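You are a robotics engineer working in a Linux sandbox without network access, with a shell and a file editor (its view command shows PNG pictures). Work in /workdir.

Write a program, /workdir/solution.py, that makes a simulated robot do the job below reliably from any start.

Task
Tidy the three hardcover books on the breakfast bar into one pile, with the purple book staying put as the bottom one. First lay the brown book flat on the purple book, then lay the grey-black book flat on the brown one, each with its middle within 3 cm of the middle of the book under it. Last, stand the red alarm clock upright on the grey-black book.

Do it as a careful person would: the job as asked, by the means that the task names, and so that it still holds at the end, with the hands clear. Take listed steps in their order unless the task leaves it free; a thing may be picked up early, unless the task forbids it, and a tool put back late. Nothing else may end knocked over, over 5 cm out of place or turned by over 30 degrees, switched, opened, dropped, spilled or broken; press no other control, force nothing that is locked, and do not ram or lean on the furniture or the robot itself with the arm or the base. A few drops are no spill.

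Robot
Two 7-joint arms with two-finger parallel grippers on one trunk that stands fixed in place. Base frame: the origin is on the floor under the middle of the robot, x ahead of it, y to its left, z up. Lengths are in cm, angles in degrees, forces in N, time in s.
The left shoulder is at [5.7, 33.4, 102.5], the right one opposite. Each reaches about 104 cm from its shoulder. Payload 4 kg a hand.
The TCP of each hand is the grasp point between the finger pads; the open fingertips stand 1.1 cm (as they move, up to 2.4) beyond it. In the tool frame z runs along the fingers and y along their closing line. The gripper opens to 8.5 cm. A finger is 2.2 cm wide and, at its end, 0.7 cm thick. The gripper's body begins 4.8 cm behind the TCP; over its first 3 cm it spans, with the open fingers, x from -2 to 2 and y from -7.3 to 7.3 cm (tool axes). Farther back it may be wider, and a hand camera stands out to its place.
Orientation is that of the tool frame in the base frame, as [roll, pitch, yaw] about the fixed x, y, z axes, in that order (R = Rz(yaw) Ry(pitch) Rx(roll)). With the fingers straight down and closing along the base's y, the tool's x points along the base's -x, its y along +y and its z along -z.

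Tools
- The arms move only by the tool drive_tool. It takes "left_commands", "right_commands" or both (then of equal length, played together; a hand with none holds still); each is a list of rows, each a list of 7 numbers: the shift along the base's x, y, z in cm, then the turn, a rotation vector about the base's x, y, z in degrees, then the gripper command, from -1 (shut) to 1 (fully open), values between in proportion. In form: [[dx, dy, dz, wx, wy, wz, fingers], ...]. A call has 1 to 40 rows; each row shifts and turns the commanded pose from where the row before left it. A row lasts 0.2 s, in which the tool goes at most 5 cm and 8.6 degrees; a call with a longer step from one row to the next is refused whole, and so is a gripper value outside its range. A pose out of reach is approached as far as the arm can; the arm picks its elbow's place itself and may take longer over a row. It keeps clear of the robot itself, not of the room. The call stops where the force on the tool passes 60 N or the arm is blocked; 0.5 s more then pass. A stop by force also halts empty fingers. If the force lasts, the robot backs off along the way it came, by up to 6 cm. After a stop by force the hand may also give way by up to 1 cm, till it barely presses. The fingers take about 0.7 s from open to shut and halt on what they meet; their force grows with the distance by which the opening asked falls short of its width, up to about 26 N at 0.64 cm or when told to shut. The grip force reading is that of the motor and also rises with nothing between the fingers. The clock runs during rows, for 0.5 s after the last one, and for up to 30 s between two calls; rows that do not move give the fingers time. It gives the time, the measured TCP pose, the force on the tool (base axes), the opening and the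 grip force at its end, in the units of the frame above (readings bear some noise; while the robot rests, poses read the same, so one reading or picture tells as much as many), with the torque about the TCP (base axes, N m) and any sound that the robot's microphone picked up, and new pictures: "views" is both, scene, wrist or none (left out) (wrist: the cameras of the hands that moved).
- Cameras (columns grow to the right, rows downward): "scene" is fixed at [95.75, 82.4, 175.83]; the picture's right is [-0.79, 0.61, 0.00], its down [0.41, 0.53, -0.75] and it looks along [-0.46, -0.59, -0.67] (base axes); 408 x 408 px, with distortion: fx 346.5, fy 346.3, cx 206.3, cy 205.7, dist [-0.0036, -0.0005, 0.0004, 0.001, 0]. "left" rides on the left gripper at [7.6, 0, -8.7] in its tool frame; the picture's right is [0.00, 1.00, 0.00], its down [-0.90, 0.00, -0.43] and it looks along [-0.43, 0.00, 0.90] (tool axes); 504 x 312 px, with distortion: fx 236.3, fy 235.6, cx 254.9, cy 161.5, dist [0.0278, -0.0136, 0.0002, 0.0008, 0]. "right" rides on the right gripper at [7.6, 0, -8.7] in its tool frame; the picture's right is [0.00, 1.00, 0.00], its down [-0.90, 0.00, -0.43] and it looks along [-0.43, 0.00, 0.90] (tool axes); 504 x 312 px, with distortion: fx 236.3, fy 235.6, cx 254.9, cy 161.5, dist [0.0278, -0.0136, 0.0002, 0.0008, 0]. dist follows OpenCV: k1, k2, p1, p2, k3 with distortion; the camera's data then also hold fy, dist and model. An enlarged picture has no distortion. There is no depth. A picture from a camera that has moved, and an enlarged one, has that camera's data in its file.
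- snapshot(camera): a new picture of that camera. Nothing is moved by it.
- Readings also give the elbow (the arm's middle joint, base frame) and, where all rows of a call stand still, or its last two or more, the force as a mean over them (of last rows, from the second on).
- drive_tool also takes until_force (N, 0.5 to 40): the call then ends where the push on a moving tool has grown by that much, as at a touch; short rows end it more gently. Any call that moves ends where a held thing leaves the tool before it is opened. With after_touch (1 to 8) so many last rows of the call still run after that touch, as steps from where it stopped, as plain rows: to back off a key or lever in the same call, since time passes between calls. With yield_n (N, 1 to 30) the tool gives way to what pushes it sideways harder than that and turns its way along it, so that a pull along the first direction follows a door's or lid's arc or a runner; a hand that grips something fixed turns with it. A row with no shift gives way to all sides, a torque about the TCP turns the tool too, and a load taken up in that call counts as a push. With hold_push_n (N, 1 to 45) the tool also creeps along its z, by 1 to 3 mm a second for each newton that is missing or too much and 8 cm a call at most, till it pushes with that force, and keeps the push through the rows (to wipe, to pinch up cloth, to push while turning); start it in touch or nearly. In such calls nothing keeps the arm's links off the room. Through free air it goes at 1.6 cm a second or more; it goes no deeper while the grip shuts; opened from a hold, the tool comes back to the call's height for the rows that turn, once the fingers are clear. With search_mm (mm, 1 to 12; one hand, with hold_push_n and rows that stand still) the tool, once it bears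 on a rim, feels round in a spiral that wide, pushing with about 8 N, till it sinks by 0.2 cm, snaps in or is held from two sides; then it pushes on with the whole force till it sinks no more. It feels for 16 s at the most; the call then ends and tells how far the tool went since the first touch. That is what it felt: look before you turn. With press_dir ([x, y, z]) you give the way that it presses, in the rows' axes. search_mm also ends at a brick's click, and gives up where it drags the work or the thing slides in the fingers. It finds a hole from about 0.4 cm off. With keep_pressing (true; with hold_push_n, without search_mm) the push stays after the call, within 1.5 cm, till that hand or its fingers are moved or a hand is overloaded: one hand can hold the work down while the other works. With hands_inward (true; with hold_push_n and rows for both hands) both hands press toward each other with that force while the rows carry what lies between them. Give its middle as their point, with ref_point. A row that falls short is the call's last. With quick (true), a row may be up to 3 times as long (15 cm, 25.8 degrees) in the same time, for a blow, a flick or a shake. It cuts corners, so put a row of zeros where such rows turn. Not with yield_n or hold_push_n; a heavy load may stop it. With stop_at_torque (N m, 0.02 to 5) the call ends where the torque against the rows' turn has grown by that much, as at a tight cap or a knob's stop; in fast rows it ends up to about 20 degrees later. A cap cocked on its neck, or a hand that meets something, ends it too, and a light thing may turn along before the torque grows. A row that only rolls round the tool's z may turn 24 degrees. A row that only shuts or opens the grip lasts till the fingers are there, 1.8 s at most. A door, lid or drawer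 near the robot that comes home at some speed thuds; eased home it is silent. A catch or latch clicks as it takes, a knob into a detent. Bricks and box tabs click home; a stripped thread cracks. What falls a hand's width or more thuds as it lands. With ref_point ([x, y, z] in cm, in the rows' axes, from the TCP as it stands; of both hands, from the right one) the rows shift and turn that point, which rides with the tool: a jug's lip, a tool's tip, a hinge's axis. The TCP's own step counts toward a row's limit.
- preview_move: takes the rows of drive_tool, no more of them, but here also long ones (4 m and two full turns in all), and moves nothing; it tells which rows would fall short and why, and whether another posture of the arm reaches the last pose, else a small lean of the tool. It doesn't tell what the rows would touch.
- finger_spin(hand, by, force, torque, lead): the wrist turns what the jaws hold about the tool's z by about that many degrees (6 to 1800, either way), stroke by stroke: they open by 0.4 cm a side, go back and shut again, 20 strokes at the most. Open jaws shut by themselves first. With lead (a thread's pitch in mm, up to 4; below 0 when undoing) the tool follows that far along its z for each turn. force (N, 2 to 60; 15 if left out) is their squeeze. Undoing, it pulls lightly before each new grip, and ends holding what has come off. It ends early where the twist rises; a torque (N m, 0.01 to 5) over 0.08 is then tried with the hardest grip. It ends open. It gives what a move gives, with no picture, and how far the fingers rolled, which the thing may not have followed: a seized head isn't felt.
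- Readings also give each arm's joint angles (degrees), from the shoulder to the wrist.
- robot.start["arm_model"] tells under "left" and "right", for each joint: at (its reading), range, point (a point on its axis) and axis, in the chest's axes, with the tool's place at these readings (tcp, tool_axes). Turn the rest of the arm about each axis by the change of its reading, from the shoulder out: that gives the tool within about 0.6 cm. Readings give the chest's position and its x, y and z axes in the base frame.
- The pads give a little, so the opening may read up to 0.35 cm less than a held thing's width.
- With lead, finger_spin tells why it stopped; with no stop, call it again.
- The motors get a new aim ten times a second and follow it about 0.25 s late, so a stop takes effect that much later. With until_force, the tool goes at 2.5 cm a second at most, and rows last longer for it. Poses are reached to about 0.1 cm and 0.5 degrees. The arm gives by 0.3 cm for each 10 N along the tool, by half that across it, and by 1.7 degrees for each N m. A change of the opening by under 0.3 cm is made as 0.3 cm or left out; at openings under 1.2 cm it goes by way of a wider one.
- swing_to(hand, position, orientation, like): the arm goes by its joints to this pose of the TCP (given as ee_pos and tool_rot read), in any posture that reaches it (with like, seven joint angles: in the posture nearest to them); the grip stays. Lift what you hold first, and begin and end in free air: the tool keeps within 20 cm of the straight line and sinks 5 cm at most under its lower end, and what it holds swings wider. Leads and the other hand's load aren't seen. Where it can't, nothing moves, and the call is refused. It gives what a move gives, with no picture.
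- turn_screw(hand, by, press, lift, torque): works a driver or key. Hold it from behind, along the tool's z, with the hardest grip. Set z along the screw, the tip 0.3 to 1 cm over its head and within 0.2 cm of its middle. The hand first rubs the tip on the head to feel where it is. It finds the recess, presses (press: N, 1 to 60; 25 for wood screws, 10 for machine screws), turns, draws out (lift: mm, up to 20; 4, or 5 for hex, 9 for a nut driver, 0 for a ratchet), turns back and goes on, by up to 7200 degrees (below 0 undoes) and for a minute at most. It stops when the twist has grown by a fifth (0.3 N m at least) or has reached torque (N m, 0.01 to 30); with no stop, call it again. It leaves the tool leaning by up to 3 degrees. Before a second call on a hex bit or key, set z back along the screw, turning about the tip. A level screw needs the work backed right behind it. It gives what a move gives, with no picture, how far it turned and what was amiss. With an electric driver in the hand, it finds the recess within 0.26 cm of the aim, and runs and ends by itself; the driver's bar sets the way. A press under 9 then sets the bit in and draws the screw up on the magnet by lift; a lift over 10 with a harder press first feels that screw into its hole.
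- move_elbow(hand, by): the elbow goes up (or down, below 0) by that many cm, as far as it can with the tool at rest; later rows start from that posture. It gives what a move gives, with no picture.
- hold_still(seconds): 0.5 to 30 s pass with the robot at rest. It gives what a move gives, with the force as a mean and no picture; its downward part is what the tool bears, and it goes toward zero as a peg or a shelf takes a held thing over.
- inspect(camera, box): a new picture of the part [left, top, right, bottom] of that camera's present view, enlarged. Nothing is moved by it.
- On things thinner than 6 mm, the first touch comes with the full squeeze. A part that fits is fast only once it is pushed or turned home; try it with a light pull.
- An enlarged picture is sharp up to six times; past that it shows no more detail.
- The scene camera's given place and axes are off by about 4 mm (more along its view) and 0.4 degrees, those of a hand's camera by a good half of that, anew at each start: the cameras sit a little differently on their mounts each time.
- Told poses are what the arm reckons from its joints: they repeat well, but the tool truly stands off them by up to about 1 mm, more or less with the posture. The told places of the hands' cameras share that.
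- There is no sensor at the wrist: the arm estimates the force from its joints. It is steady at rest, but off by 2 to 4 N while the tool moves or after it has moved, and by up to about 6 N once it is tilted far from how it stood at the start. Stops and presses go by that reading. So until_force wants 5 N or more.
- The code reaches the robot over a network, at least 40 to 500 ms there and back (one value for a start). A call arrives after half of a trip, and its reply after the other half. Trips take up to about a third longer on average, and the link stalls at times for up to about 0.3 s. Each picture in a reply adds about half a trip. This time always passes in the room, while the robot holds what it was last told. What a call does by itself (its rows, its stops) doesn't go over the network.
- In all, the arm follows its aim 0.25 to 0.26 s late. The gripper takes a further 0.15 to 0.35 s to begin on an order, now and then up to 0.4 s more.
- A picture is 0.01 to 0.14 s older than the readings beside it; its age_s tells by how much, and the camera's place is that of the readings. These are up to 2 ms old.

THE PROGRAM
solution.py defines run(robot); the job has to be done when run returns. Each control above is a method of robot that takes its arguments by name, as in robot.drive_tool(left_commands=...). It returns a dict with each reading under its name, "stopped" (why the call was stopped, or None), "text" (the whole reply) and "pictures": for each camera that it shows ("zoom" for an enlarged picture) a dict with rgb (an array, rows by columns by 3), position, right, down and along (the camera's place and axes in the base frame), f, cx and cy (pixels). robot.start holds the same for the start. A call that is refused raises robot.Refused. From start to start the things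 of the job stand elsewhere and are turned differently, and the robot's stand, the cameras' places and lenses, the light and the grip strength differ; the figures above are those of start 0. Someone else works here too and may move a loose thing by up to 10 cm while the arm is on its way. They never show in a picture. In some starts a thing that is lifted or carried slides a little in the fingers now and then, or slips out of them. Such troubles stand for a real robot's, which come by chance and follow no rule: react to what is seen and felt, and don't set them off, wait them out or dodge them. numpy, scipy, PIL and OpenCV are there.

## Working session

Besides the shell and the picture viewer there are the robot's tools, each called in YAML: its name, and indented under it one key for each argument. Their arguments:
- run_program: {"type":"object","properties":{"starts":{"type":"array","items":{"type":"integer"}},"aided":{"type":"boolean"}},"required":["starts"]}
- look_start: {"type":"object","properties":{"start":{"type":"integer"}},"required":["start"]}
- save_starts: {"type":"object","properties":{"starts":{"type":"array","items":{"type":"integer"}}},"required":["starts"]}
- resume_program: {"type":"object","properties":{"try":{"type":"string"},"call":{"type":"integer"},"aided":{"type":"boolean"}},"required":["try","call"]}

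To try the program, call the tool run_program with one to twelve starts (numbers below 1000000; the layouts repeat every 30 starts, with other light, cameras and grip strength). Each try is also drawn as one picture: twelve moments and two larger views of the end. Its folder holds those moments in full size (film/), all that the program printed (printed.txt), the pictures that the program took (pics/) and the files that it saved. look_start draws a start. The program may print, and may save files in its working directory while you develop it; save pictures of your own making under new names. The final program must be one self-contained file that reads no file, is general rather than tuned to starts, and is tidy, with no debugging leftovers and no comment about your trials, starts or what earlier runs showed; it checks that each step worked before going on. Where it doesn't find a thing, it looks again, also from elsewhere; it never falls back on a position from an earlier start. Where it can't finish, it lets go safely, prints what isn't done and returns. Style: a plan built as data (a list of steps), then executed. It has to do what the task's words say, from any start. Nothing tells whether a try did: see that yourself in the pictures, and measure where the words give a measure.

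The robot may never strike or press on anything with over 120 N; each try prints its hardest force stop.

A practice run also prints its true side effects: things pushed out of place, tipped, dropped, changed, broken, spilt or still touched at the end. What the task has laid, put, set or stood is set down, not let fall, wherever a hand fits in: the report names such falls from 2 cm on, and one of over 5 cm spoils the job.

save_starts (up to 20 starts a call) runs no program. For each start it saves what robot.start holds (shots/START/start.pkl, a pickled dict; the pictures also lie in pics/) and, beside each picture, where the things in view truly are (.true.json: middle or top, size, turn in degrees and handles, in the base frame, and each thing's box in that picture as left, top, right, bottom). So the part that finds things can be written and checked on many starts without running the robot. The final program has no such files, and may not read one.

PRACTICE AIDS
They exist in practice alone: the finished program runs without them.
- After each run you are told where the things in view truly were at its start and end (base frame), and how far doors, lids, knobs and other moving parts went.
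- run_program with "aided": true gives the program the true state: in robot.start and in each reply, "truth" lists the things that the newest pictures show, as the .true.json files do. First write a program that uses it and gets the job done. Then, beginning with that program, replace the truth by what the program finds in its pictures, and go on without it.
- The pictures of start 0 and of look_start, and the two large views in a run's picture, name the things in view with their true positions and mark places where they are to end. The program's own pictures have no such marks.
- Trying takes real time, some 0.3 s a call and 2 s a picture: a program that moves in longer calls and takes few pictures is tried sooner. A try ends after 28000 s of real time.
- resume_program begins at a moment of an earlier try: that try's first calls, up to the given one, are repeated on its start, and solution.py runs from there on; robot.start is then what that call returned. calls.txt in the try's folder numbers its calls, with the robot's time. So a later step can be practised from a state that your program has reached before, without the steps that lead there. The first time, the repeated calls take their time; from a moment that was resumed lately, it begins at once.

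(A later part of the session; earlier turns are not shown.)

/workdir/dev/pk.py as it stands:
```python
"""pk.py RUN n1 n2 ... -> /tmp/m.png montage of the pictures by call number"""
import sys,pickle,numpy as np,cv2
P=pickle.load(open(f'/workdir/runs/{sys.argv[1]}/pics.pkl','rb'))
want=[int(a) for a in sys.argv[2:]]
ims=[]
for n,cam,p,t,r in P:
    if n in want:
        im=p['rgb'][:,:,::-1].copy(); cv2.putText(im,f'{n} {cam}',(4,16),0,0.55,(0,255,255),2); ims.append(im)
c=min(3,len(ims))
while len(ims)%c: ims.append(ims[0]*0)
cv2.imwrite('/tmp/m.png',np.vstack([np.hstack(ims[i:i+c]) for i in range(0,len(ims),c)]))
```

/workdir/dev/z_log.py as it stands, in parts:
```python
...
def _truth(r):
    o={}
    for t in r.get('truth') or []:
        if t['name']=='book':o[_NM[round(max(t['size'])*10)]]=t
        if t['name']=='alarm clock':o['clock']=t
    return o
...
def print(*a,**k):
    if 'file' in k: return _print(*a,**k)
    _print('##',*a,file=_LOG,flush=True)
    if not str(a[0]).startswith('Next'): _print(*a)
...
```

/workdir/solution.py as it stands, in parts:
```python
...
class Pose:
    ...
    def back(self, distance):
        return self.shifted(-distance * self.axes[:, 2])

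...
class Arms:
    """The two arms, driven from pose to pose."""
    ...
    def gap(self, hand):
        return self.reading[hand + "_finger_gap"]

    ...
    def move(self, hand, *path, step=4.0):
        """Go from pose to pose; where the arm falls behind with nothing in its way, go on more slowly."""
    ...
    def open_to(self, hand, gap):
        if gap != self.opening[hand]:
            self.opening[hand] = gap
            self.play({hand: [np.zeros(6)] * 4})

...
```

```bash
cd /workdir; awk '/Next: stand the/{f=1} f' runs/023_start18/log.txt | head -42 | cut -c1-230; echo; grep -v "^      \(book\|clock\)" runs/023_start30/log.txt | sed -n 10,48p | cut -c1-230
```

```text
## Next: stand the alarm clock on the grey-black book
91 t=147.6 stand_clock>move right n=3 p=[58.16, -22.07, 123.93] r=[-157.1, -27.9, -11.2] F=[-0.6, -0.8, 1.0] gap=8.52 q=[4, 8, 2, 73, -18, 68, -6] 
92 t=149.5 stand_clock>move left n=7 p=[74.23, 25.15, 115.58] r=[180.0, -49.9, -49.3] F=[1.0, 2.0, 3.4] gap=8.52 q=[-29, 37, -38, 62, -20, 56, 60] 
93 snap left ['stand_clock', 'view'] 
      clock True [81.57 16.76 91.5 ] [-138.55    0.59    1.  ] err (array([ 0.17, -0.04,  0.1 ]), -2)
94 t=152.8 stand_clock>move left n=12 p=[73.64, 25.69, 110.59] r=[-108.0, -0.1, -138.8] F=[2.0, 3.4, 0.9] gap=1.8 q=[-54, 61, -80, 86, 2, 23, 153] 
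95 snap left ['stand_clock', 'view'] 
      clock True [81.89 16.45 91.5 ] [-136.02    0.65    1.  ] err (array([ 0.49, -0.35,  0.1 ]), 1)
      clock True [81.64 16.69 91.5 ] [-137.61    0.58    1.  ] err (array([ 0.24, -0.11,  0.1 ]), -1)
96 t=155.5 stand_clock>move left n=3 p=[78.75, 19.97, 108.2] r=[-108.0, -0.2, -138.7] F=[1.9, 3.0, 1.7] gap=1.8 q=[-42, 64, -75, 80, 4, 19, 151] 
97 snap left ['stand_clock', 'view'] 
      clock True [81.75 16.38 91.5 ] [-136.11    0.66    1.  ] err (array([ 0.35, -0.42,  0.1 ]), 1)
      clock True [81.73 16.52 91.5 ] [-138.05    0.59    1.  ] err (array([ 0.33, -0.28,  0.1 ]), -1)
98 t=157.3 stand_clock>move left n=1 p=[79.12, 19.41, 108.09] r=[-108.0, -0.2, -138.7] F=[1.5, 2.1, 2.2] gap=1.8 q=[-41, 64, -75, 79, 4, 19, 151] 
99 t=158.7 stand_clock>take_handle>move left n=4 p=[81.3, 16.98, 106.94] r=[-108.0, -0.2, -138.7] F=[0.5, 2.2, 1.3] gap=1.8 q=[-36, 65, -73, 75, 5, 18, 150] 
100 t=160.4 stand_clock>take_handle>open_to left n=4 p=[81.31, 16.97, 106.86] r=[-108.0, -0.2, -138.7] F=[3.1, 1.8, 3.0] gap=0.32 q=[-36, 65, -73, 75, 5, 18, 150] 
101 snap right ['stand_clock', 'view'] TRUTH clock=[81.3, 17.1, 99.5] yaw-137.0 tilt1 z[91.7, 107.3]
      book grey-black False [ 66.44   7.55 101.  ] [-0.9  0.   0. ] err [0.04 0.45 0.  ]
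102 t=162.8 stand_clock>move left n=8 p=[81.34, 16.94, 117.81] r=[-107.9, 0.2, -138.7] F=[1.9, 2.6, -1.9] gap=0.32 q=[-34, 55, -72, 66, 1, 29, 144] 
103 t=166.5 stand_clock>move left n=12 p=[66.16, 7.88, 117.71] r=[-108.2, -0.1, -140.2] F=[1.9, 2.7, -1.3] gap=0.32 q=[-42, 42, -79, 98, -2, 7, 136] 
104 t=168.6 stand_clock>set_down>feel left n=8 p=[66.18, 7.92, 116.22] r=[-108.3, -0.1, -140.2] F=[2.1, 2.7, 2.2] gap=0.32 q=[-42, 44, -78, 99, -1, 5, 137] STOP  the force on the tool changed by as much as 
105 t=169.8 stand_clock>set_down>feel left n=3 p=[66.14, 7.94, 116.21] r=[-108.2, 0.0, -140.2] F=[0.0, 2.3, 2.5] gap=0.32 q=[-42, 44, -79, 99, -1, 5, 137] STOP  the force on the tool changed by as much as 
106 t=171.5 stand_clock>open_to left n=4 p=[66.17, 7.85, 116.2] r=[-108.2, 0.0, -140.1] F=[1.6, 4.3, 3.4] gap=1.8 q=[-42, 44, -78, 99, -1, 5, 136] 
107 t=173.5 stand_clock>move left n=7 p=[61.82, 13.0, 118.28] r=[-108.1, 0.0, -140.1] F=[1.5, 3.7, -1.3] gap=1.84 q=[-56, 43, -89, 105, -1, 9, 136] 
108 t=175.2 stand_back left n=6 p=[57.0, 18.79, 123.79] r=[-108.2, 0.0, -140.1] F=[1.5, 1.7, -0.5] gap=1.84 q=[-74, 41, -102, 104, -3, 22, 136] 
109 t=183.2 views_from>take_posts>swing left n=0 p=[46.28, 35.93, 127.01] r=[-179.6, -29.9, -0.2] F=[-0.6, 3.0, -0.3] gap=1.8 q=[6, -7, 10, 79, -1, 78, 4] 
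110 t=184.6 survey>views_from>take_posts left n=4 p=[58.25, 27.98, 123.93] r=[-179.9, -30.2, 0.1] F=[-0.7, 2.5, -1.8] gap=8.52 q=[12, 8, 5, 70, 3, 72, -7] 
110 t=184.6 survey>views_from>take_posts right n=4 p=[58.12, -12.07, 123.92] r=[179.9, -30.0, -0.3] F=[-3.1, -0.8, -0.9] gap=8.52 q=[31, 16, 2, 59, 14, 78, -29] 
111 snap left ['survey', 'views_from', 'view'] TRUTH clock=[56.0, 19.7, 120.7] yaw-40.0 tilt38 z[111.7, 129.7]
112 snap right ['survey', 'views_from', 'view'] 
      clock False [ 66.44   7.55 101.  ] [-138.05    0.59    1.  ] err (array([ 10.44, -12.15, -11.9 ]), -98)
      book grey-black True [ 66.51   7.47 101.  ] [-0.8  0.   0. ] err [0.11 0.37 0.  ]
      book brown True [66.64  7.6  97.8 ] [-1.  0.  0.] err [0.14 0.   0.  ]
      book purple True [66.53  7.98 94.4 ] [-0.4  0.   0. ] err [ 0.03  0.38 -0.05]
113 t=186.6 survey>views_from>take_posts left n=3 p=[58.26, 37.98, 123.88] r=[-179.8, -45.2, -0.2] F=[0.9, 4.9, -3.0] gap=8.52 q=[1, -1, 10, 89, -9, 48, 13] 
113 t=186.6 survey>views_from>take_posts right n=3 p=[58.15, -22.11, 123.83] r=[-180.0, -44.6, -0.4] F=[-2.1, 0.5, 0.6] gap=8.52 q=[25, 1, 5, 86, 18, 51, -26] 
114 snap left ['survey', 'views_from', 'view'] TRUTH clock=[56.9, 29.8, 120.1] yaw-45.0 tilt36 z[110.6, 129.7]
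115 snap right ['survey', 'views_from', 'view'] 
      clock False [ 66.44   7.55 101.  ] [-138.05    0.59    1.  ] err (array([  9.54, -22.25, -11.4 ]), -93)
      book grey-black True [ 66.6    7.25 101.  ] [0.1 0.  0. ] err [0.2  0.15 0.  ]
      book brown True [66.64  7.6  97.8 ] [-1.  0.  0.] err [0.14 0.   0.  ]
      book purple True [66.53  7.98 94.4 ] [-0.4  0.   0. ] err [ 0.03  0.38 -0.05]

8 snap right ['first_look', 'views_from', 'view'] 
9 t=21.7 survey>views_from>take_posts left n=1 p=[63.37, 27.87, 124.0] r=[179.8, -30.0, 0.0] F=[1.1, 0.6, 1.4] gap=8.53 q=[2, 16, -7, 59, 6, 75, -8] 
9 t=21.7 survey>views_from>take_posts right n=1 p=[63.26, -12.12, 123.96] r=[-180.0, -30.2, -0.3] F=[-1.2, -1.7, -1.5] gap=8.53 q=[20, 24, -14, 48, 21, 82, -29] 
10 snap left ['survey', 'views_from', 'view'] 
11 snap right ['survey', 'views_from', 'view'] 
## Next: lay the brown book on the purple book
12 t=24.4 lay_book>move left n=1 p=[63.31, 24.02, 123.97] r=[-179.8, -29.8, 0.0] F=[0.4, 0.8, 1.8] gap=8.53 q=[8, 18, -7, 57, 10, 76, -14] 
13 t=28.7 lay_book>take_book>move right n=15 p=[55.86, 30.97, 93.28] r=[90.3, -0.3, 111.2] F=[-1.4, -1.2, -3.5] gap=5.84 q=[73, 67, 9, 78, 123, 62, -67] 
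14 snap left ['lay_book', 'take_book', 'view'] 
15 t=30.6 lay_book>take_book>move right n=2 p=[59.53, 32.73, 93.27] r=[90.1, -0.1, 110.2] F=[-3.4, -0.9, -3.3] gap=5.84 q=[70, 70, 9, 69, 121, 58, -62] 
16 snap left ['lay_book', 'take_book', 'view'] 
17 t=33.0 lay_book>take_book>feel right n=8 p=[63.28, 34.08, 93.24] r=[90.1, -0.1, 110.2] F=[-2.9, -1.1, -3.5] gap=5.8 q=[68, 73, 10, 61, 120, 53, -58] 
18 t=35.0 lay_book>take_book>open_to right n=4 p=[63.24, 34.09, 93.17] r=[90.2, 0.0, 110.2] F=[-2.2, -0.6, -3.8] gap=3.36 q=[68, 73, 10, 61, 120, 53, -58] 
19 t=36.2 lay_book>take_book>move right n=3 p=[61.25, 34.12, 93.26] r=[90.4, -0.2, 110.1] F=[-0.7, 0.2, -5.6] gap=3.36 q=[69, 72, 9, 63, 120, 55, -58] 
20 t=38.0 lay_book>take_book>open_to right n=4 p=[61.27, 34.1, 93.45] r=[90.0, -0.3, 110.1] F=[-2.7, 0.1, -4.4] gap=5.84 q=[69, 72, 9, 63, 120, 55, -58] 
21 snap left ['lay_book', 'take_book', 'view'] TRUTH brown=[69.8, 34.5, 93.2] yaw-25.0 tilt90 z[91.5, 94.9]
22 t=39.8 lay_book>take_book>feel right n=5 p=[63.27, 34.44, 93.24] r=[90.0, -0.3, 110.1] F=[-2.0, -0.9, -3.3] gap=5.84 q=[68, 73, 10, 60, 120, 53, -57] 
23 t=42.5 lay_book>take_book>open_to right n=4 p=[63.23, 34.47, 93.16] r=[90.2, -0.2, 110.1] F=[-2.5, -0.2, -3.2] gap=3.36 q=[68, 73, 10, 60, 120, 53, -57] 
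24 t=44.4 bring_book>carry>move right n=4 p=[63.11, 34.22, 94.03] r=[92.7, 0.9, 110.3] F=[-2.7, -0.3, -8.5] gap=3.36 q=[67, 71, 9, 62, 118, 51, -54] STOP  the arm was blocked; the commanded pose is n
25 t=46.8 bring_book>carry>move right n=9 p=[63.16, 34.33, 95.45] r=[91.1, 1.9, 110.1] F=[-2.1, -0.2, -11.3] gap=3.36 q=[68, 70, 10, 61, 118, 51, -53] 
26 t=49.5 bring_book>carry>move right n=8 p=[63.14, 34.26, 95.06] r=[91.5, 2.1, 110.1] F=[-2.7, -0.9, -11.6] gap=3.36 q=[68, 70, 10, 61, 118, 51, -52] STOP  the arm was blocked; the commanded pose is n
## Trouble: the right hand did not get where it was sent
27 t=52.3 stand_back>set_down>feel right n=40 p=[63.18, 34.31, 93.16] r=[89.6, 0.5, 110.1] F=[-1.9, 0.7, -9.2] gap=3.36 q=[68, 74, 10, 60, 120, 54, -57] STOP  the force on the tool changed by as much as 
28 t=53.9 stand_back>set_down>feel right n=34 p=[63.2, 34.33, 93.05] r=[88.7, 0.6, 110.1] F=[-2.4, -0.3, -6.1] gap=3.36 q=[68, 74, 11, 60, 120, 54, -58] STOP  the force on the tool changed by as much as 
29 t=56.8 stand_back>open_to right n=4 p=[63.18, 34.33, 92.95] r=[89.7, 0.8, 110.1] F=[-2.2, 0.3, -3.7] gap=4.91 q=[68, 74, 10, 60, 120, 54, -57] 
30 t=58.4 stand_back right n=4 p=[56.33, 31.88, 93.12] r=[89.8, 0.8, 110.2] F=[-1.4, 0.1, -2.9] gap=4.91 q=[73, 68, 10, 74, 120, 61, -63] 
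31 t=62.1 stand_back right n=15 p=[63.39, -12.14, 123.91] r=[179.2, -30.0, -1.4] F=[-1.1, 1.3, -1.6] gap=4.91 q=[22, 25, -11, 47, 21, 83, -30] 
32 t=63.4 survey>views_from>take_posts left n=1 p=[63.29, 27.89, 123.98] r=[-179.9, -29.8, 0.0] F=[-0.2, -0.5, 1.5] gap=8.53 q=[3, 17, -7, 59, 6, 75, -8] 
32 t=63.4 survey>views_from>take_posts right n=1 p=[63.36, -12.09, 123.93] r=[179.1, -30.0, -1.4] F=[-1.2, 0.2, -1.5] gap=8.53 q=[22, 25, -11, 47, 21, 83, -30] 
33 snap left ['survey', 'views_from', 'view'] 
34 snap right ['survey', 'views_from', 'view'] 
## Next: lay the brown book on the purple book
35 t=64.9 lay_book>move left n=1 p=[63.33, 23.95, 123.99] r=[-179.8, -29.7, 0.0] F=[-1.1, 1.1, 0.3] gap=8.53 q=[8, 18, -7, 57, 10, 76, -14] 
36 t=68.8 lay_book>take_book>move right n=15 p=[55.71, 31.57, 93.11] r=[88.3, -1.1, 110.7] F=[-2.2, -1.1, -3.2] gap=5.8 q=[74, 69, 10, 76, 122, 63, -68] 
37 snap left ['lay_book', 'take_book', 'view'] 
38 t=70.1 lay_book>take_book>move right n=2 p=[59.43, 33.03, 93.21] r=[88.3, -1.3, 110.3] F=[-1.9, 0.0, -2.7] gap=5.84 q=[71, 71, 11, 68, 121, 59, -64] 
39 snap left ['lay_book', 'take_book', 'view'] 
40 t=72.7 lay_book>take_book>feel right n=9 p=[63.29, 34.44, 93.12] r=[88.3, -1.3, 110.3] F=[-1.3, 0.5, -3.4] gap=5.8 q=[68, 74, 11, 59, 120, 54, -60] 
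41 t=74.7 lay_book>take_book>open_to right n=4 p=[63.24, 34.45, 93.1] r=[88.8, -0.8, 110.3] F=[-1.6, 0.5, -3.7] gap=3.4 q=[68, 74, 11, 59, 120, 54, -59] 
```

View /workdir/runs/023_start18/film.png

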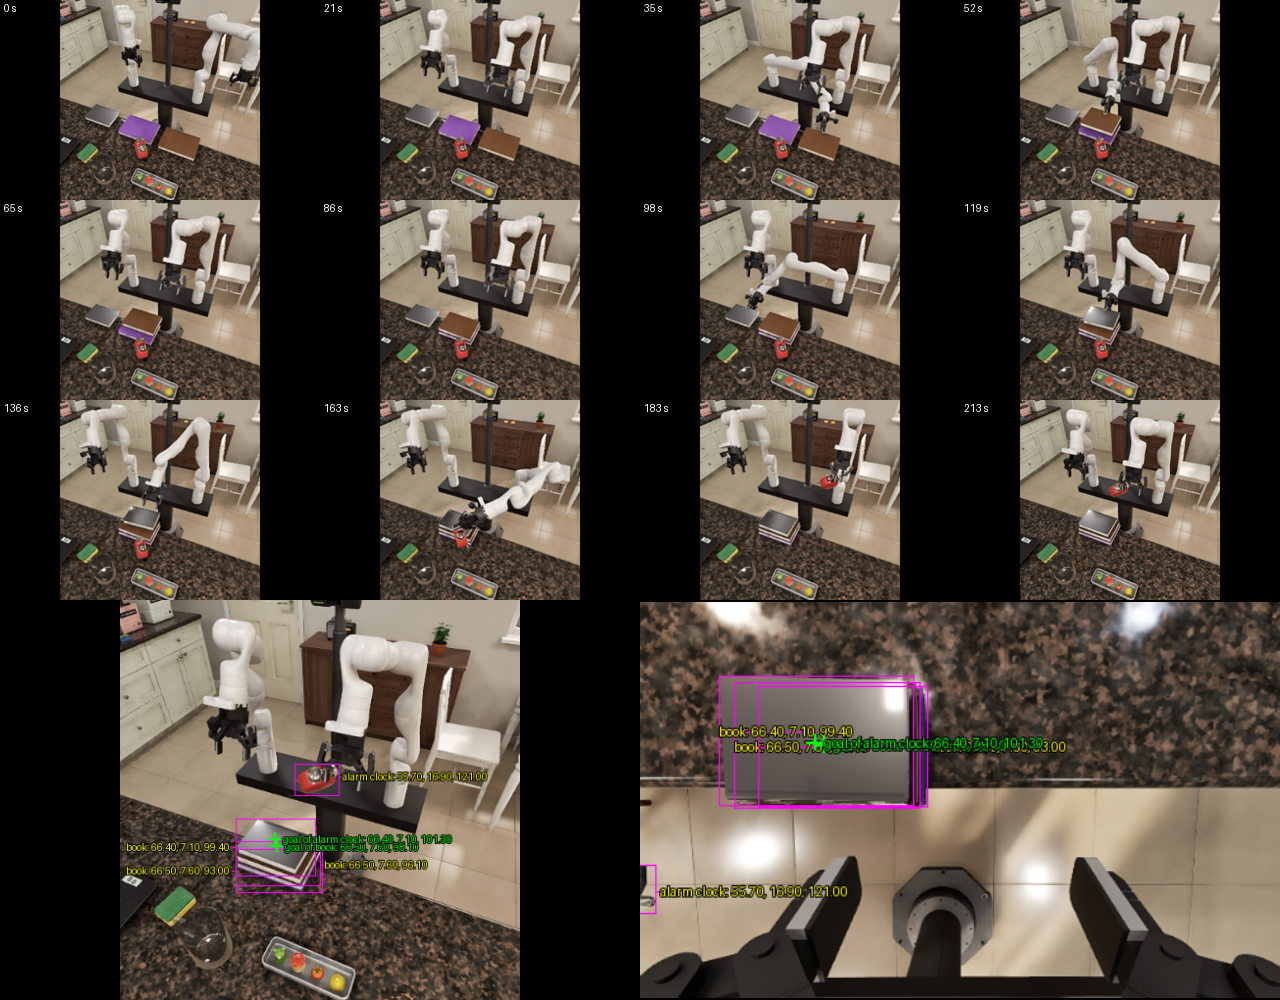

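```bash
cd /workdir; python3 dev/pk.py 023_start18 93 95 97 101 111 118; grep -n "snap" runs/023_start18/log.txt | sed -n '/^.*11[0-9] snap/p' | cut -c1-100
```

```text
160:111 snap left ['survey', 'views_from', 'view'] TRUTH clock=[56.0, 19.7, 120.7] yaw-40.0 tilt38 z
161:112 snap right ['survey', 'views_from', 'view'] 
168:114 snap left ['survey', 'views_from', 'view'] TRUTH clock=[56.9, 29.8, 120.1] yaw-45.0 tilt36 z
169:115 snap right ['survey', 'views_from', 'view'] 
176:117 snap left ['survey', 'views_from', 'view'] TRUTH clock=[55.4, 16.8, 121.1] yaw-39.0 tilt41 z
177:118 snap right ['survey', 'views_from', 'view'] 
```

View /tmp/m.png

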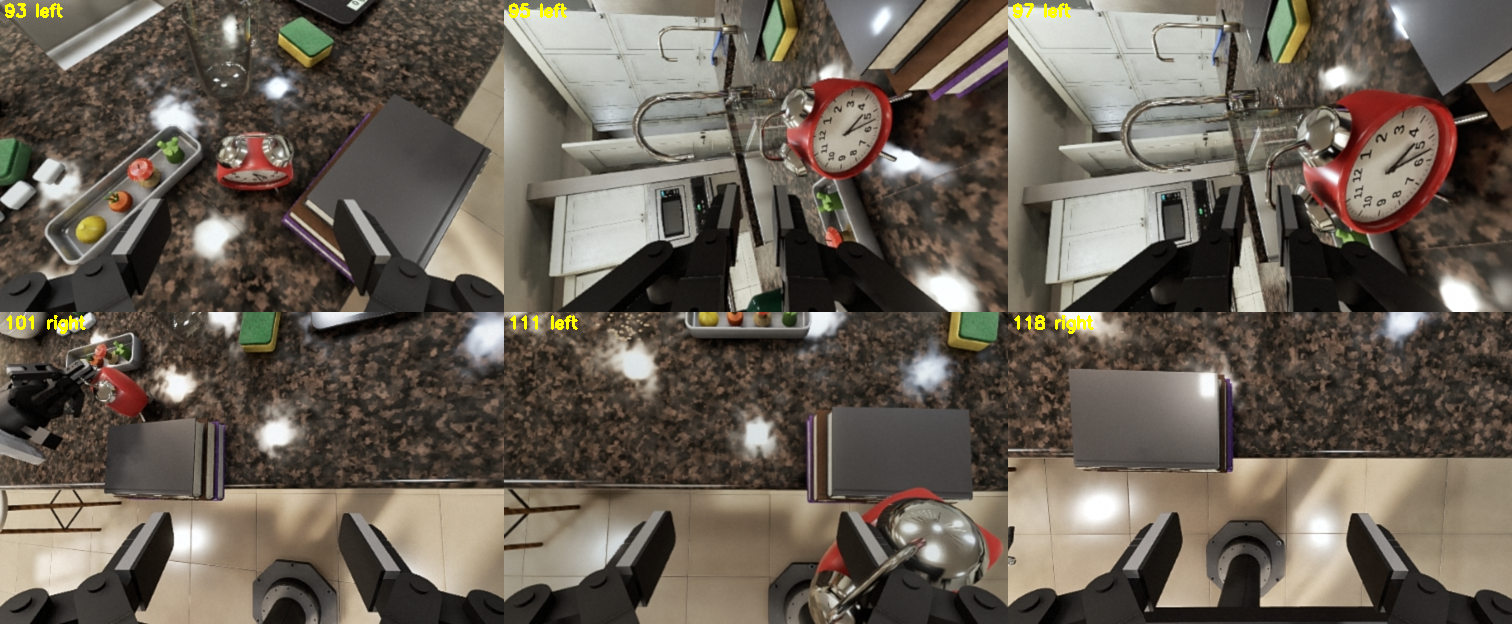

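```bash
cd /workdir; cat > dev/x4.py <<'E'
def _run(robot):
    r=robot._r; arms=Arms(robot); ims=[]
    def show(tag):
        o=robot.snapshot(camera='left'); t=_truth(o).get('clock')
        print(tag,arms.reading['left_ee_pos'],arms.reading['left_ft_force'],arms.gap('left'),t and (t['centre'],t['yaw'],t['tilt'],t['foot_top_z']))
        ims.append(r.inspect(camera='left',box=[200,130,360,290])['pictures']['zoom']['rgb'])
    arms.opening['left']=0
    show('down')
    arms.open_to('left',1.8); show('open')
    for k in range(4):
        arms.move('left',arms.aim['left'].back(0.95),step=1.0); show('back')
    cv2.imwrite('z.png',np.vstack([np.hstack([cv2.resize(i,(480,480)) for i in ims[k:k+3]]) for k in (0,3)])[:,:,::-1])
E
cat src/*.py dev/z_log.py dev/x4.py > solution.py
```

```text
(no output)
```

resume_program:
  try: "023_start18"
  call: 105
  aided: true

```text
start 18: the program ran to its end; ended at 176 s after 17 calls; force stops 0; side effects: alarm clock is still touched; picture: runs/024_start18/film.png
truly, at the start (base frame, cm): book middle [66.8, 34.5, 93.2], turned -46.0 degrees; book middle [66.5, 7.6, 93.0], turned 0.0 degrees; book middle [66.0, -22.0, 93.1], turned 0.0 degrees; alarm clock middle [81.4, 16.8, 99.1], turned -137.0 degrees
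truly, at the end (base frame, cm): book middle [66.5, 7.6, 96.1], turned 2.0 degrees; book middle [66.5, 7.6, 93.0], turned 1.0 degrees; book middle [66.4, 7.1, 99.4], turned 2.0 degrees; alarm clock middle [62.9, 11.5, 109.6], turned -149.0 degrees; broccoli stalk middle [94.0, 22.0, 93.9], turned -90.0 degrees; measuring jug middle [99.0, 2.7, 98.5], turned -90.0 degrees; apple core middle [94.0, 27.4, 94.4], turned -90.0 degrees; scrap dish middle [94.0, 30.0, 93.0], turned -90.0 degrees; sponge middle [93.0, -12.0, 93.1]; carrot top middle [94.0, 32.6, 93.6], turned -90.0 degrees
down [66.13, 7.95, 116.19] [0.0, 2.3, 2.5] 0.32 ([65.9, 8.3, 108.8], -139.0, 3, [100.9, 116.7])
open [66.12, 7.94, 116.19] [0.3, 1.8, 2.4] 1.8 ([65.4, 8.9, 108.6], -138.0, 4, [100.7, 116.4])
back [65.54, 8.53, 116.42] [0.2, 1.5, -1.1] 1.8 ([64.7, 9.3, 108.6], -149.0, 2, [100.8, 116.4])
back [64.97, 9.25, 116.7] [0.1, 2.3, 1.4] 1.84 ([63.9, 10.4, 108.9], -149.0, 1, [101.2, 116.7])
back [64.4, 9.91, 117.03] [1.1, 2.2, -0.9] 1.84 ([63.1, 11.4, 109.3], -149.0, 5, [101.4, 117.2])
back [63.79, 10.61, 117.36] [1.4, 2.1, -0.6] 1.84 ([62.8, 11.6, 109.6], -149.0, 0, [101.8, 117.3])
```

View /workdir/runs/024_start18/z.png

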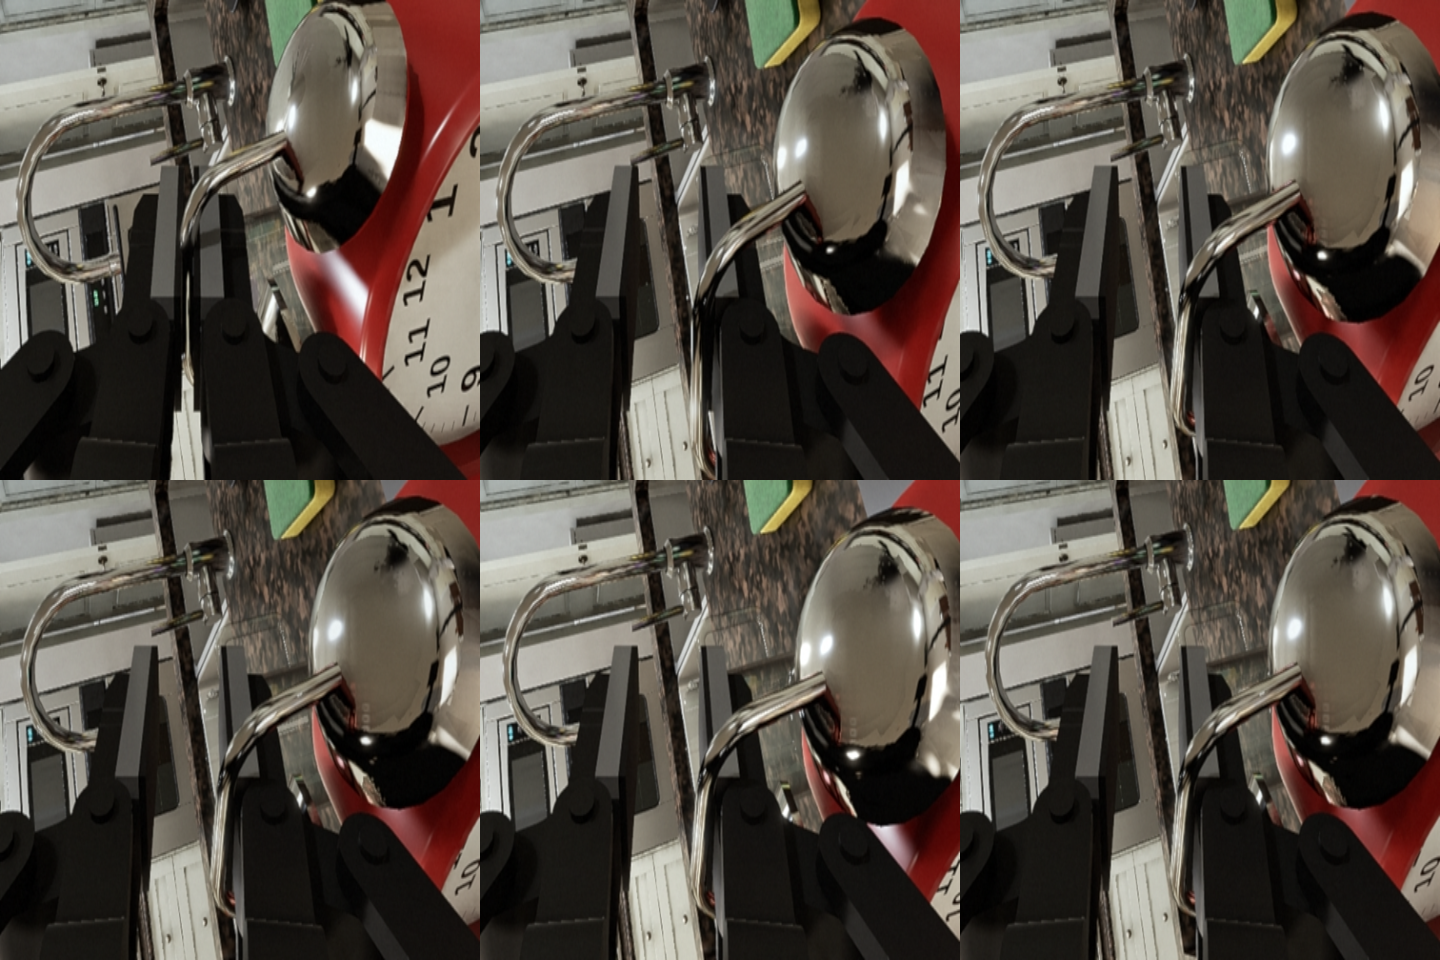

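```bash
cd /workdir; ls; wc -l src/*.py; cat src/a_facts.py src/c_motion.py
```

```text
__pycache__
dev
pics
runs
shots
solution.py
src
start0
  111 src/a_facts.py
  265 src/b_vision.py
  185 src/c_motion.py
  134 src/d_scene.py
  357 src/e_skills.py
   47 src/f_plan.py
 1099 total
"""Pile up the three books on the breakfast bar and stand the alarm clock on top.

The books are wider than the jaws, so a level hand takes each by the spine where
it overhangs the bar, lays it on the pile with the lower finger still in front
of the book below, and two fingertips then push it home.  The other hand looks
on from above.  The clock is carried with one finger through its handle.  After
every step both hands look at the bar again, and the first step of the plan
that does not hold yet is done next.

Lengths are in cm and angles in degrees, in the robot's base frame.
"""
from dataclasses import dataclass, replace

import cv2
import numpy as np
from scipy.optimize import least_squares, minimize
from scipy.spatial.transform import Rotation

# ---------------------------------------------------------------- the things

BAR_TOP = 91.5
BOOK_SIZE = {                    # spine to fore-edge, along the spine, thickness
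    "purple": (15.5, 22.8, 2.9),
    "brown": (15.0, 22.0, 3.4),
    "grey-black": (13.6, 20.0, 3.2),
}
CLOCK_RADIUS = 4.9
CLOCK_MIDDLE = 6.45              # height of the dial's middle over the feet
CLOCK_HANDLE = 15.2              # height of the handle's crossbar
CLOCK_HEIGHT = 15.5
CLOCK_HALF = np.array([5.2, 3.2, CLOCK_HEIGHT / 2])
UP = np.array([0.0, 0.0, 1.0])


class Trouble(Exception):
    """A step did not go as meant."""


def heading(angle):
    """The level unit vector at this angle from the base's x."""
    return np.array([np.cos(np.radians(angle)), np.sin(np.radians(angle)), 0.0])


def wrap(angle, period=360.0):
    return (angle + period / 2) % period - period / 2


@dataclass
class Book:
    """A book; `top` is the middle of its upper cover, `yaw` points from spine to fore-edge."""
    name: str
    top: np.ndarray
    yaw: float = 0.0
    roll: float = 0.0
    pitch: float = 0.0

    @property
    def size(self):
        return np.array(BOOK_SIZE[self.name])

    @property
    def axes(self):
        return Rotation.from_euler("xyz", [self.roll, self.pitch, self.yaw], degrees=True).as_matrix()

    def at(self, points):
        """Points given in the book's own axes, from `top`, in the base frame."""
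        return self.top + np.asarray(points, float) @ self.axes.T

    def corners(self, grow=0.0):
        half = self.size / 2 + grow
        return self.at([[x * half[0], y * half[1], z] for z in (0, -self.size[2])
                        for x, y in ((-1, -1), (1, -1), (1, 1), (-1, 1))])

    def outline(self):
        """Points all round the upper cover."""
        corners = self.corners()[:4]
        return np.linspace(corners, np.roll(corners, 1, 0), 40).reshape(-1, 3)


@dataclass
class Clock:
    """The clock; `foot` lies under its middle, `yaw` runs along its dial, `match` tells how well it fits the views."""
    foot: np.ndarray
    yaw: float
    match: float = 0.0
    upright: bool = True

    @property
    def axes(self):
        return np.column_stack([heading(self.yaw), heading(self.yaw + 90), UP])

    def corners(self):
        return self.foot + np.array([[x * CLOCK_HALF[0], y * CLOCK_HALF[1], z] for x in (-1, 1) for y in (-1, 1)
                                     for z in (0, CLOCK_HEIGHT - 2)]) @ self.axes.T

    def distance(self, points):
        """From the nearest of these points to the box round the clock; below 0 inside it."""
        beyond = np.abs((points - self.foot - CLOCK_HALF[2] * UP) @ self.axes) - CLOCK_HALF
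        return (np.linalg.norm(np.maximum(beyond, 0), axis=-1) + np.minimum(beyond.max(-1), 0)).min()


@dataclass
class Edge:
    """The bar's front: a point of it and the direction that leads onto the bar."""
    point: np.ndarray
    yaw: float

    def inside(self, points):
        return (np.asarray(points) - self.point) @ heading(self.yaw)




# ---------------------------------------------------------------- moving

SIDE = {"left": 1, "right": -1}
OTHER = {"left": "right", "right": "left"}
SHOULDER = np.array([5.7, 33.4, 102.5])
WRIST_BACK = 31.0                # from the TCP to the wrist's middle
EASY_REACH = (36.0, 64.0)        # from the shoulder to the wrist
EASY_POSTURE = [20, 15, 0, 65, 10, 75, -18]      # elbow up, wrist unrolled
FULL_GAP = 8.5
FINGER_HALF = 1.1                # half a finger's width


@dataclass
class Pose:
    """A pose of the TCP."""
    point: np.ndarray
    axes: np.ndarray

    def shifted(self, by):
        return Pose(self.point + by, self.axes)

    def back(self, distance):
        return self.shifted(-distance * self.axes[:, 2])

    def at_height(self, z):
        return self.shifted((z - self.point[2]) * UP)

    def toward(self, other, share):
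        shift, turn = difference(self, other)
        return Pose(self.point + share * shift, Rotation.from_rotvec(share * turn, degrees=True).as_matrix() @ self.axes)

    @property
    def azimuth(self):
        return np.degrees(np.arctan2(self.axes[1, 2], self.axes[0, 2]))


def pointing(azimuth, dip, roll=0.0):
    """Tool axes with the fingers dipping this far below level; at roll 0 the camera is on top."""
    return Rotation.from_euler("ZYZ", [azimuth, 90 + dip, 180 + roll], degrees=True).as_matrix()


def tip_ahead(gap):
    """How far the fingertips stand beyond the TCP at this opening."""
    return np.interp(gap, [0, 3.4, 5.5, FULL_GAP], [2.4, 2.2, 1.9, 1.1])


def hand_points(pose, gap):
    """Points on the outside of a hand's fingers, their linkage and its camera."""
    rings = [(FINGER_HALF, gap / 2, tip_ahead(gap)), (FINGER_HALF, gap / 2 + 0.7, tip_ahead(gap)),
             (FINGER_HALF, gap / 2 + 1.3, -1.0), (1.5, gap / 2 + 3.0, -3.0), (2.0, 7.3, -6.0), (2.0, 3.5, -6.0)]
    local = [[a * x, b * y, z] for x, y, z in rings for a in (-1, 1) for b in (-1, 1)]
    local += [[x, y, z] for x in (5.6, 9.6) for y in (-2.3, 2.3) for z in (-7.0, -11.0)]
    return pose.point + np.array(local) @ pose.axes.T


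def strain(hand, pose):
    """By how much a pose lies outside the arm's easy reach."""
    span = np.linalg.norm(pose.back(WRIST_BACK).point - SHOULDER * [1, SIDE[hand], 1])
    return max(0.0, EASY_REACH[0] - span, span - EASY_REACH[1])


def difference(start, end):
    """The shift and the rotation vector from one pose to another."""
    return end.point - start.point, Rotation.from_matrix(end.axes @ start.axes.T).as_rotvec(degrees=True)


class Arms:
    """The two arms, driven from pose to pose."""

    def __init__(self, robot):
        self.robot = robot
        self.reading = robot.start
        self.aim = {hand: self.pose(hand) for hand in SIDE}
        self.opening = {hand: FULL_GAP for hand in SIDE}

    def pose(self, hand):
        axes = Rotation.from_euler("xyz", self.reading[hand + "_tool_rot"], degrees=True).as_matrix()
        return Pose(np.array(self.reading[hand + "_ee_pos"], float), axes)

    def gap(self, hand):
        return self.reading[hand + "_finger_gap"]

    def view(self, hand):
        return View(self.robot.snapshot(camera=hand)["pictures"][hand], self.gap(hand))

    def play(self, steps, **options):
        """Play each hand's rows together, in as many calls as they need."""
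        count = max(map(len, steps.values()))
        rows = {hand: [[*map(float, step), float(2 * self.opening[hand] / FULL_GAP - 1)]
                       for step in own + [np.zeros(6)] * (count - len(own))] for hand, own in steps.items()}
        for first in range(0, count, 40):
            self.reading = self.robot.drive_tool(
                **{hand + "_commands": own[first:first + 40] for hand, own in rows.items()}, **options)
            if self.reading["stopped"]:
                return

    def is_at(self, hand, pose):
        shift, turn = map(np.linalg.norm, difference(self.pose(hand), pose))
        return shift < 0.8 and turn < 4 and not self.reading["stopped"]

    def follow(self, paths, step=4.0, **options):
        """Take each hand through its poses; tell whether all arrived without a stop."""
        steps = {}
        for hand, path in paths.items():
            steps[hand] = []
            for start, end in zip([self.aim[hand], *path], path):
                shift, turn = difference(start, end)
                count = int(max(np.linalg.norm(shift) / step, np.linalg.norm(turn) / min(8.0, 3 * step))) + 1
                steps[hand] += [np.r_[shift, turn] / count] * count
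        self.play(steps, **options)
        if not self.reading["stopped"] and not all(self.is_at(hand, path[-1]) for hand, path in paths.items()):
            self.play({hand: [np.zeros(6)] * 8 for hand in paths})
        for hand, path in paths.items():
            self.aim[hand] = path[-1] if self.is_at(hand, path[-1]) else self.pose(hand)
        return all(self.aim[hand] is path[-1] for hand, path in paths.items())

    def move(self, hand, *path, step=4.0):
        """Go from pose to pose; where the arm falls behind with nothing in its way, go on more slowly."""
        for pose in path:
            if self.follow({hand: [pose]}, step):
                continue
            lagged = "blocked" in (self.reading["stopped"] or "") and np.linalg.norm(self.reading[hand + "_ft_force"]) < 14
            if not (lagged and self.follow({hand: [pose]}, step / 3)):
                raise Trouble(f"the {hand} hand did not get where it was sent")

    def feel(self, hand, pose, force, step=0.5):
        """Go slowly to a pose or to the first touch; tell whether the way was free."""
        start = self.aim[hand]
        if self.follow({hand: [pose]}, step, until_force=force):
            return True
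        if "row's line" in (self.reading["stopped"] or ""):
            way = pose.point - start.point
            self.aim[hand] = start.toward(pose, (self.pose(hand).point - start.point) @ way / (way @ way))
        return False

    def set_down(self, hand, depth, force):
        """Lower what a hand holds, by `depth` at most, until it bears twice at one height; tell whether it does."""
        lowest, touch = self.aim[hand].shifted(-depth * UP), np.inf
        while not self.feel(hand, lowest, force, 0.3):
            if self.aim[hand].point[2] > touch - 0.3:
                return True
            touch = self.aim[hand].point[2]
        return False

    def open_to(self, hand, gap):
        if gap != self.opening[hand]:
            self.opening[hand] = gap
            self.play({hand: [np.zeros(6)] * 4})

    def swing(self, hand, pose):
        """Go by the joints to a pose in free air, into the posture that leaves every joint room."""
        angles = Rotation.from_matrix(pose.axes).as_euler("xyz", degrees=True)
        try:
            self.reading = self.robot.swing_to(hand=hand, position=pose.point.tolist(), orientation=angles.tolist(),
                                               like=EASY_POSTURE)
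        except self.robot.Refused:
            return False
        self.aim[hand] = self.pose(hand)
        return True

    def is_at_ease(self, hand):
        return bool((np.abs(np.subtract(self.reading[hand + "_joint angles"], EASY_POSTURE)) < [35, 30, 25, 45, 45, 45, 45]).all())

    def unroll(self, hand):
        """Bring the camera to the front by half a roll away from the wrist's limit."""
        model, pose = self.robot.start["arm_model"][hand], self.aim[hand]
        sense = np.sign(np.dot(model["axis"][6], model["tool_axes"][2]) * self.reading[hand + "_joint angles"][6])
        rolls = Rotation.from_euler("z", [[-90 * sense], [-180 * sense]], degrees=True).as_matrix()
        self.follow({hand: [Pose(pose.point, pose.axes @ roll) for roll in rolls]})

    def take_posts(self, posts):
        """Bring both hands, open, to poses over the bar's front, each arm in its easy posture."""
        refuges = {hand: pose.shifted([-12, 8 * SIDE[hand], 3]) for hand, pose in posts.items()}
        for hand in posts:
            if self.aim[hand].axes[0, 0] < -0.5 and not self.swing(hand, refuges[hand]):
                self.unroll(hand)
        self.opening = {hand: FULL_GAP for hand in SIDE}
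        self.follow({hand: [pose] for hand, pose in posts.items()})
        for hand, pose in posts.items():
            if not (self.aim[hand] is pose and self.is_at_ease(hand)):
                self.follow({hand: [refuges[hand]]})
                self.swing(hand, refuges[hand])
                self.follow({hand: [pose]})
```

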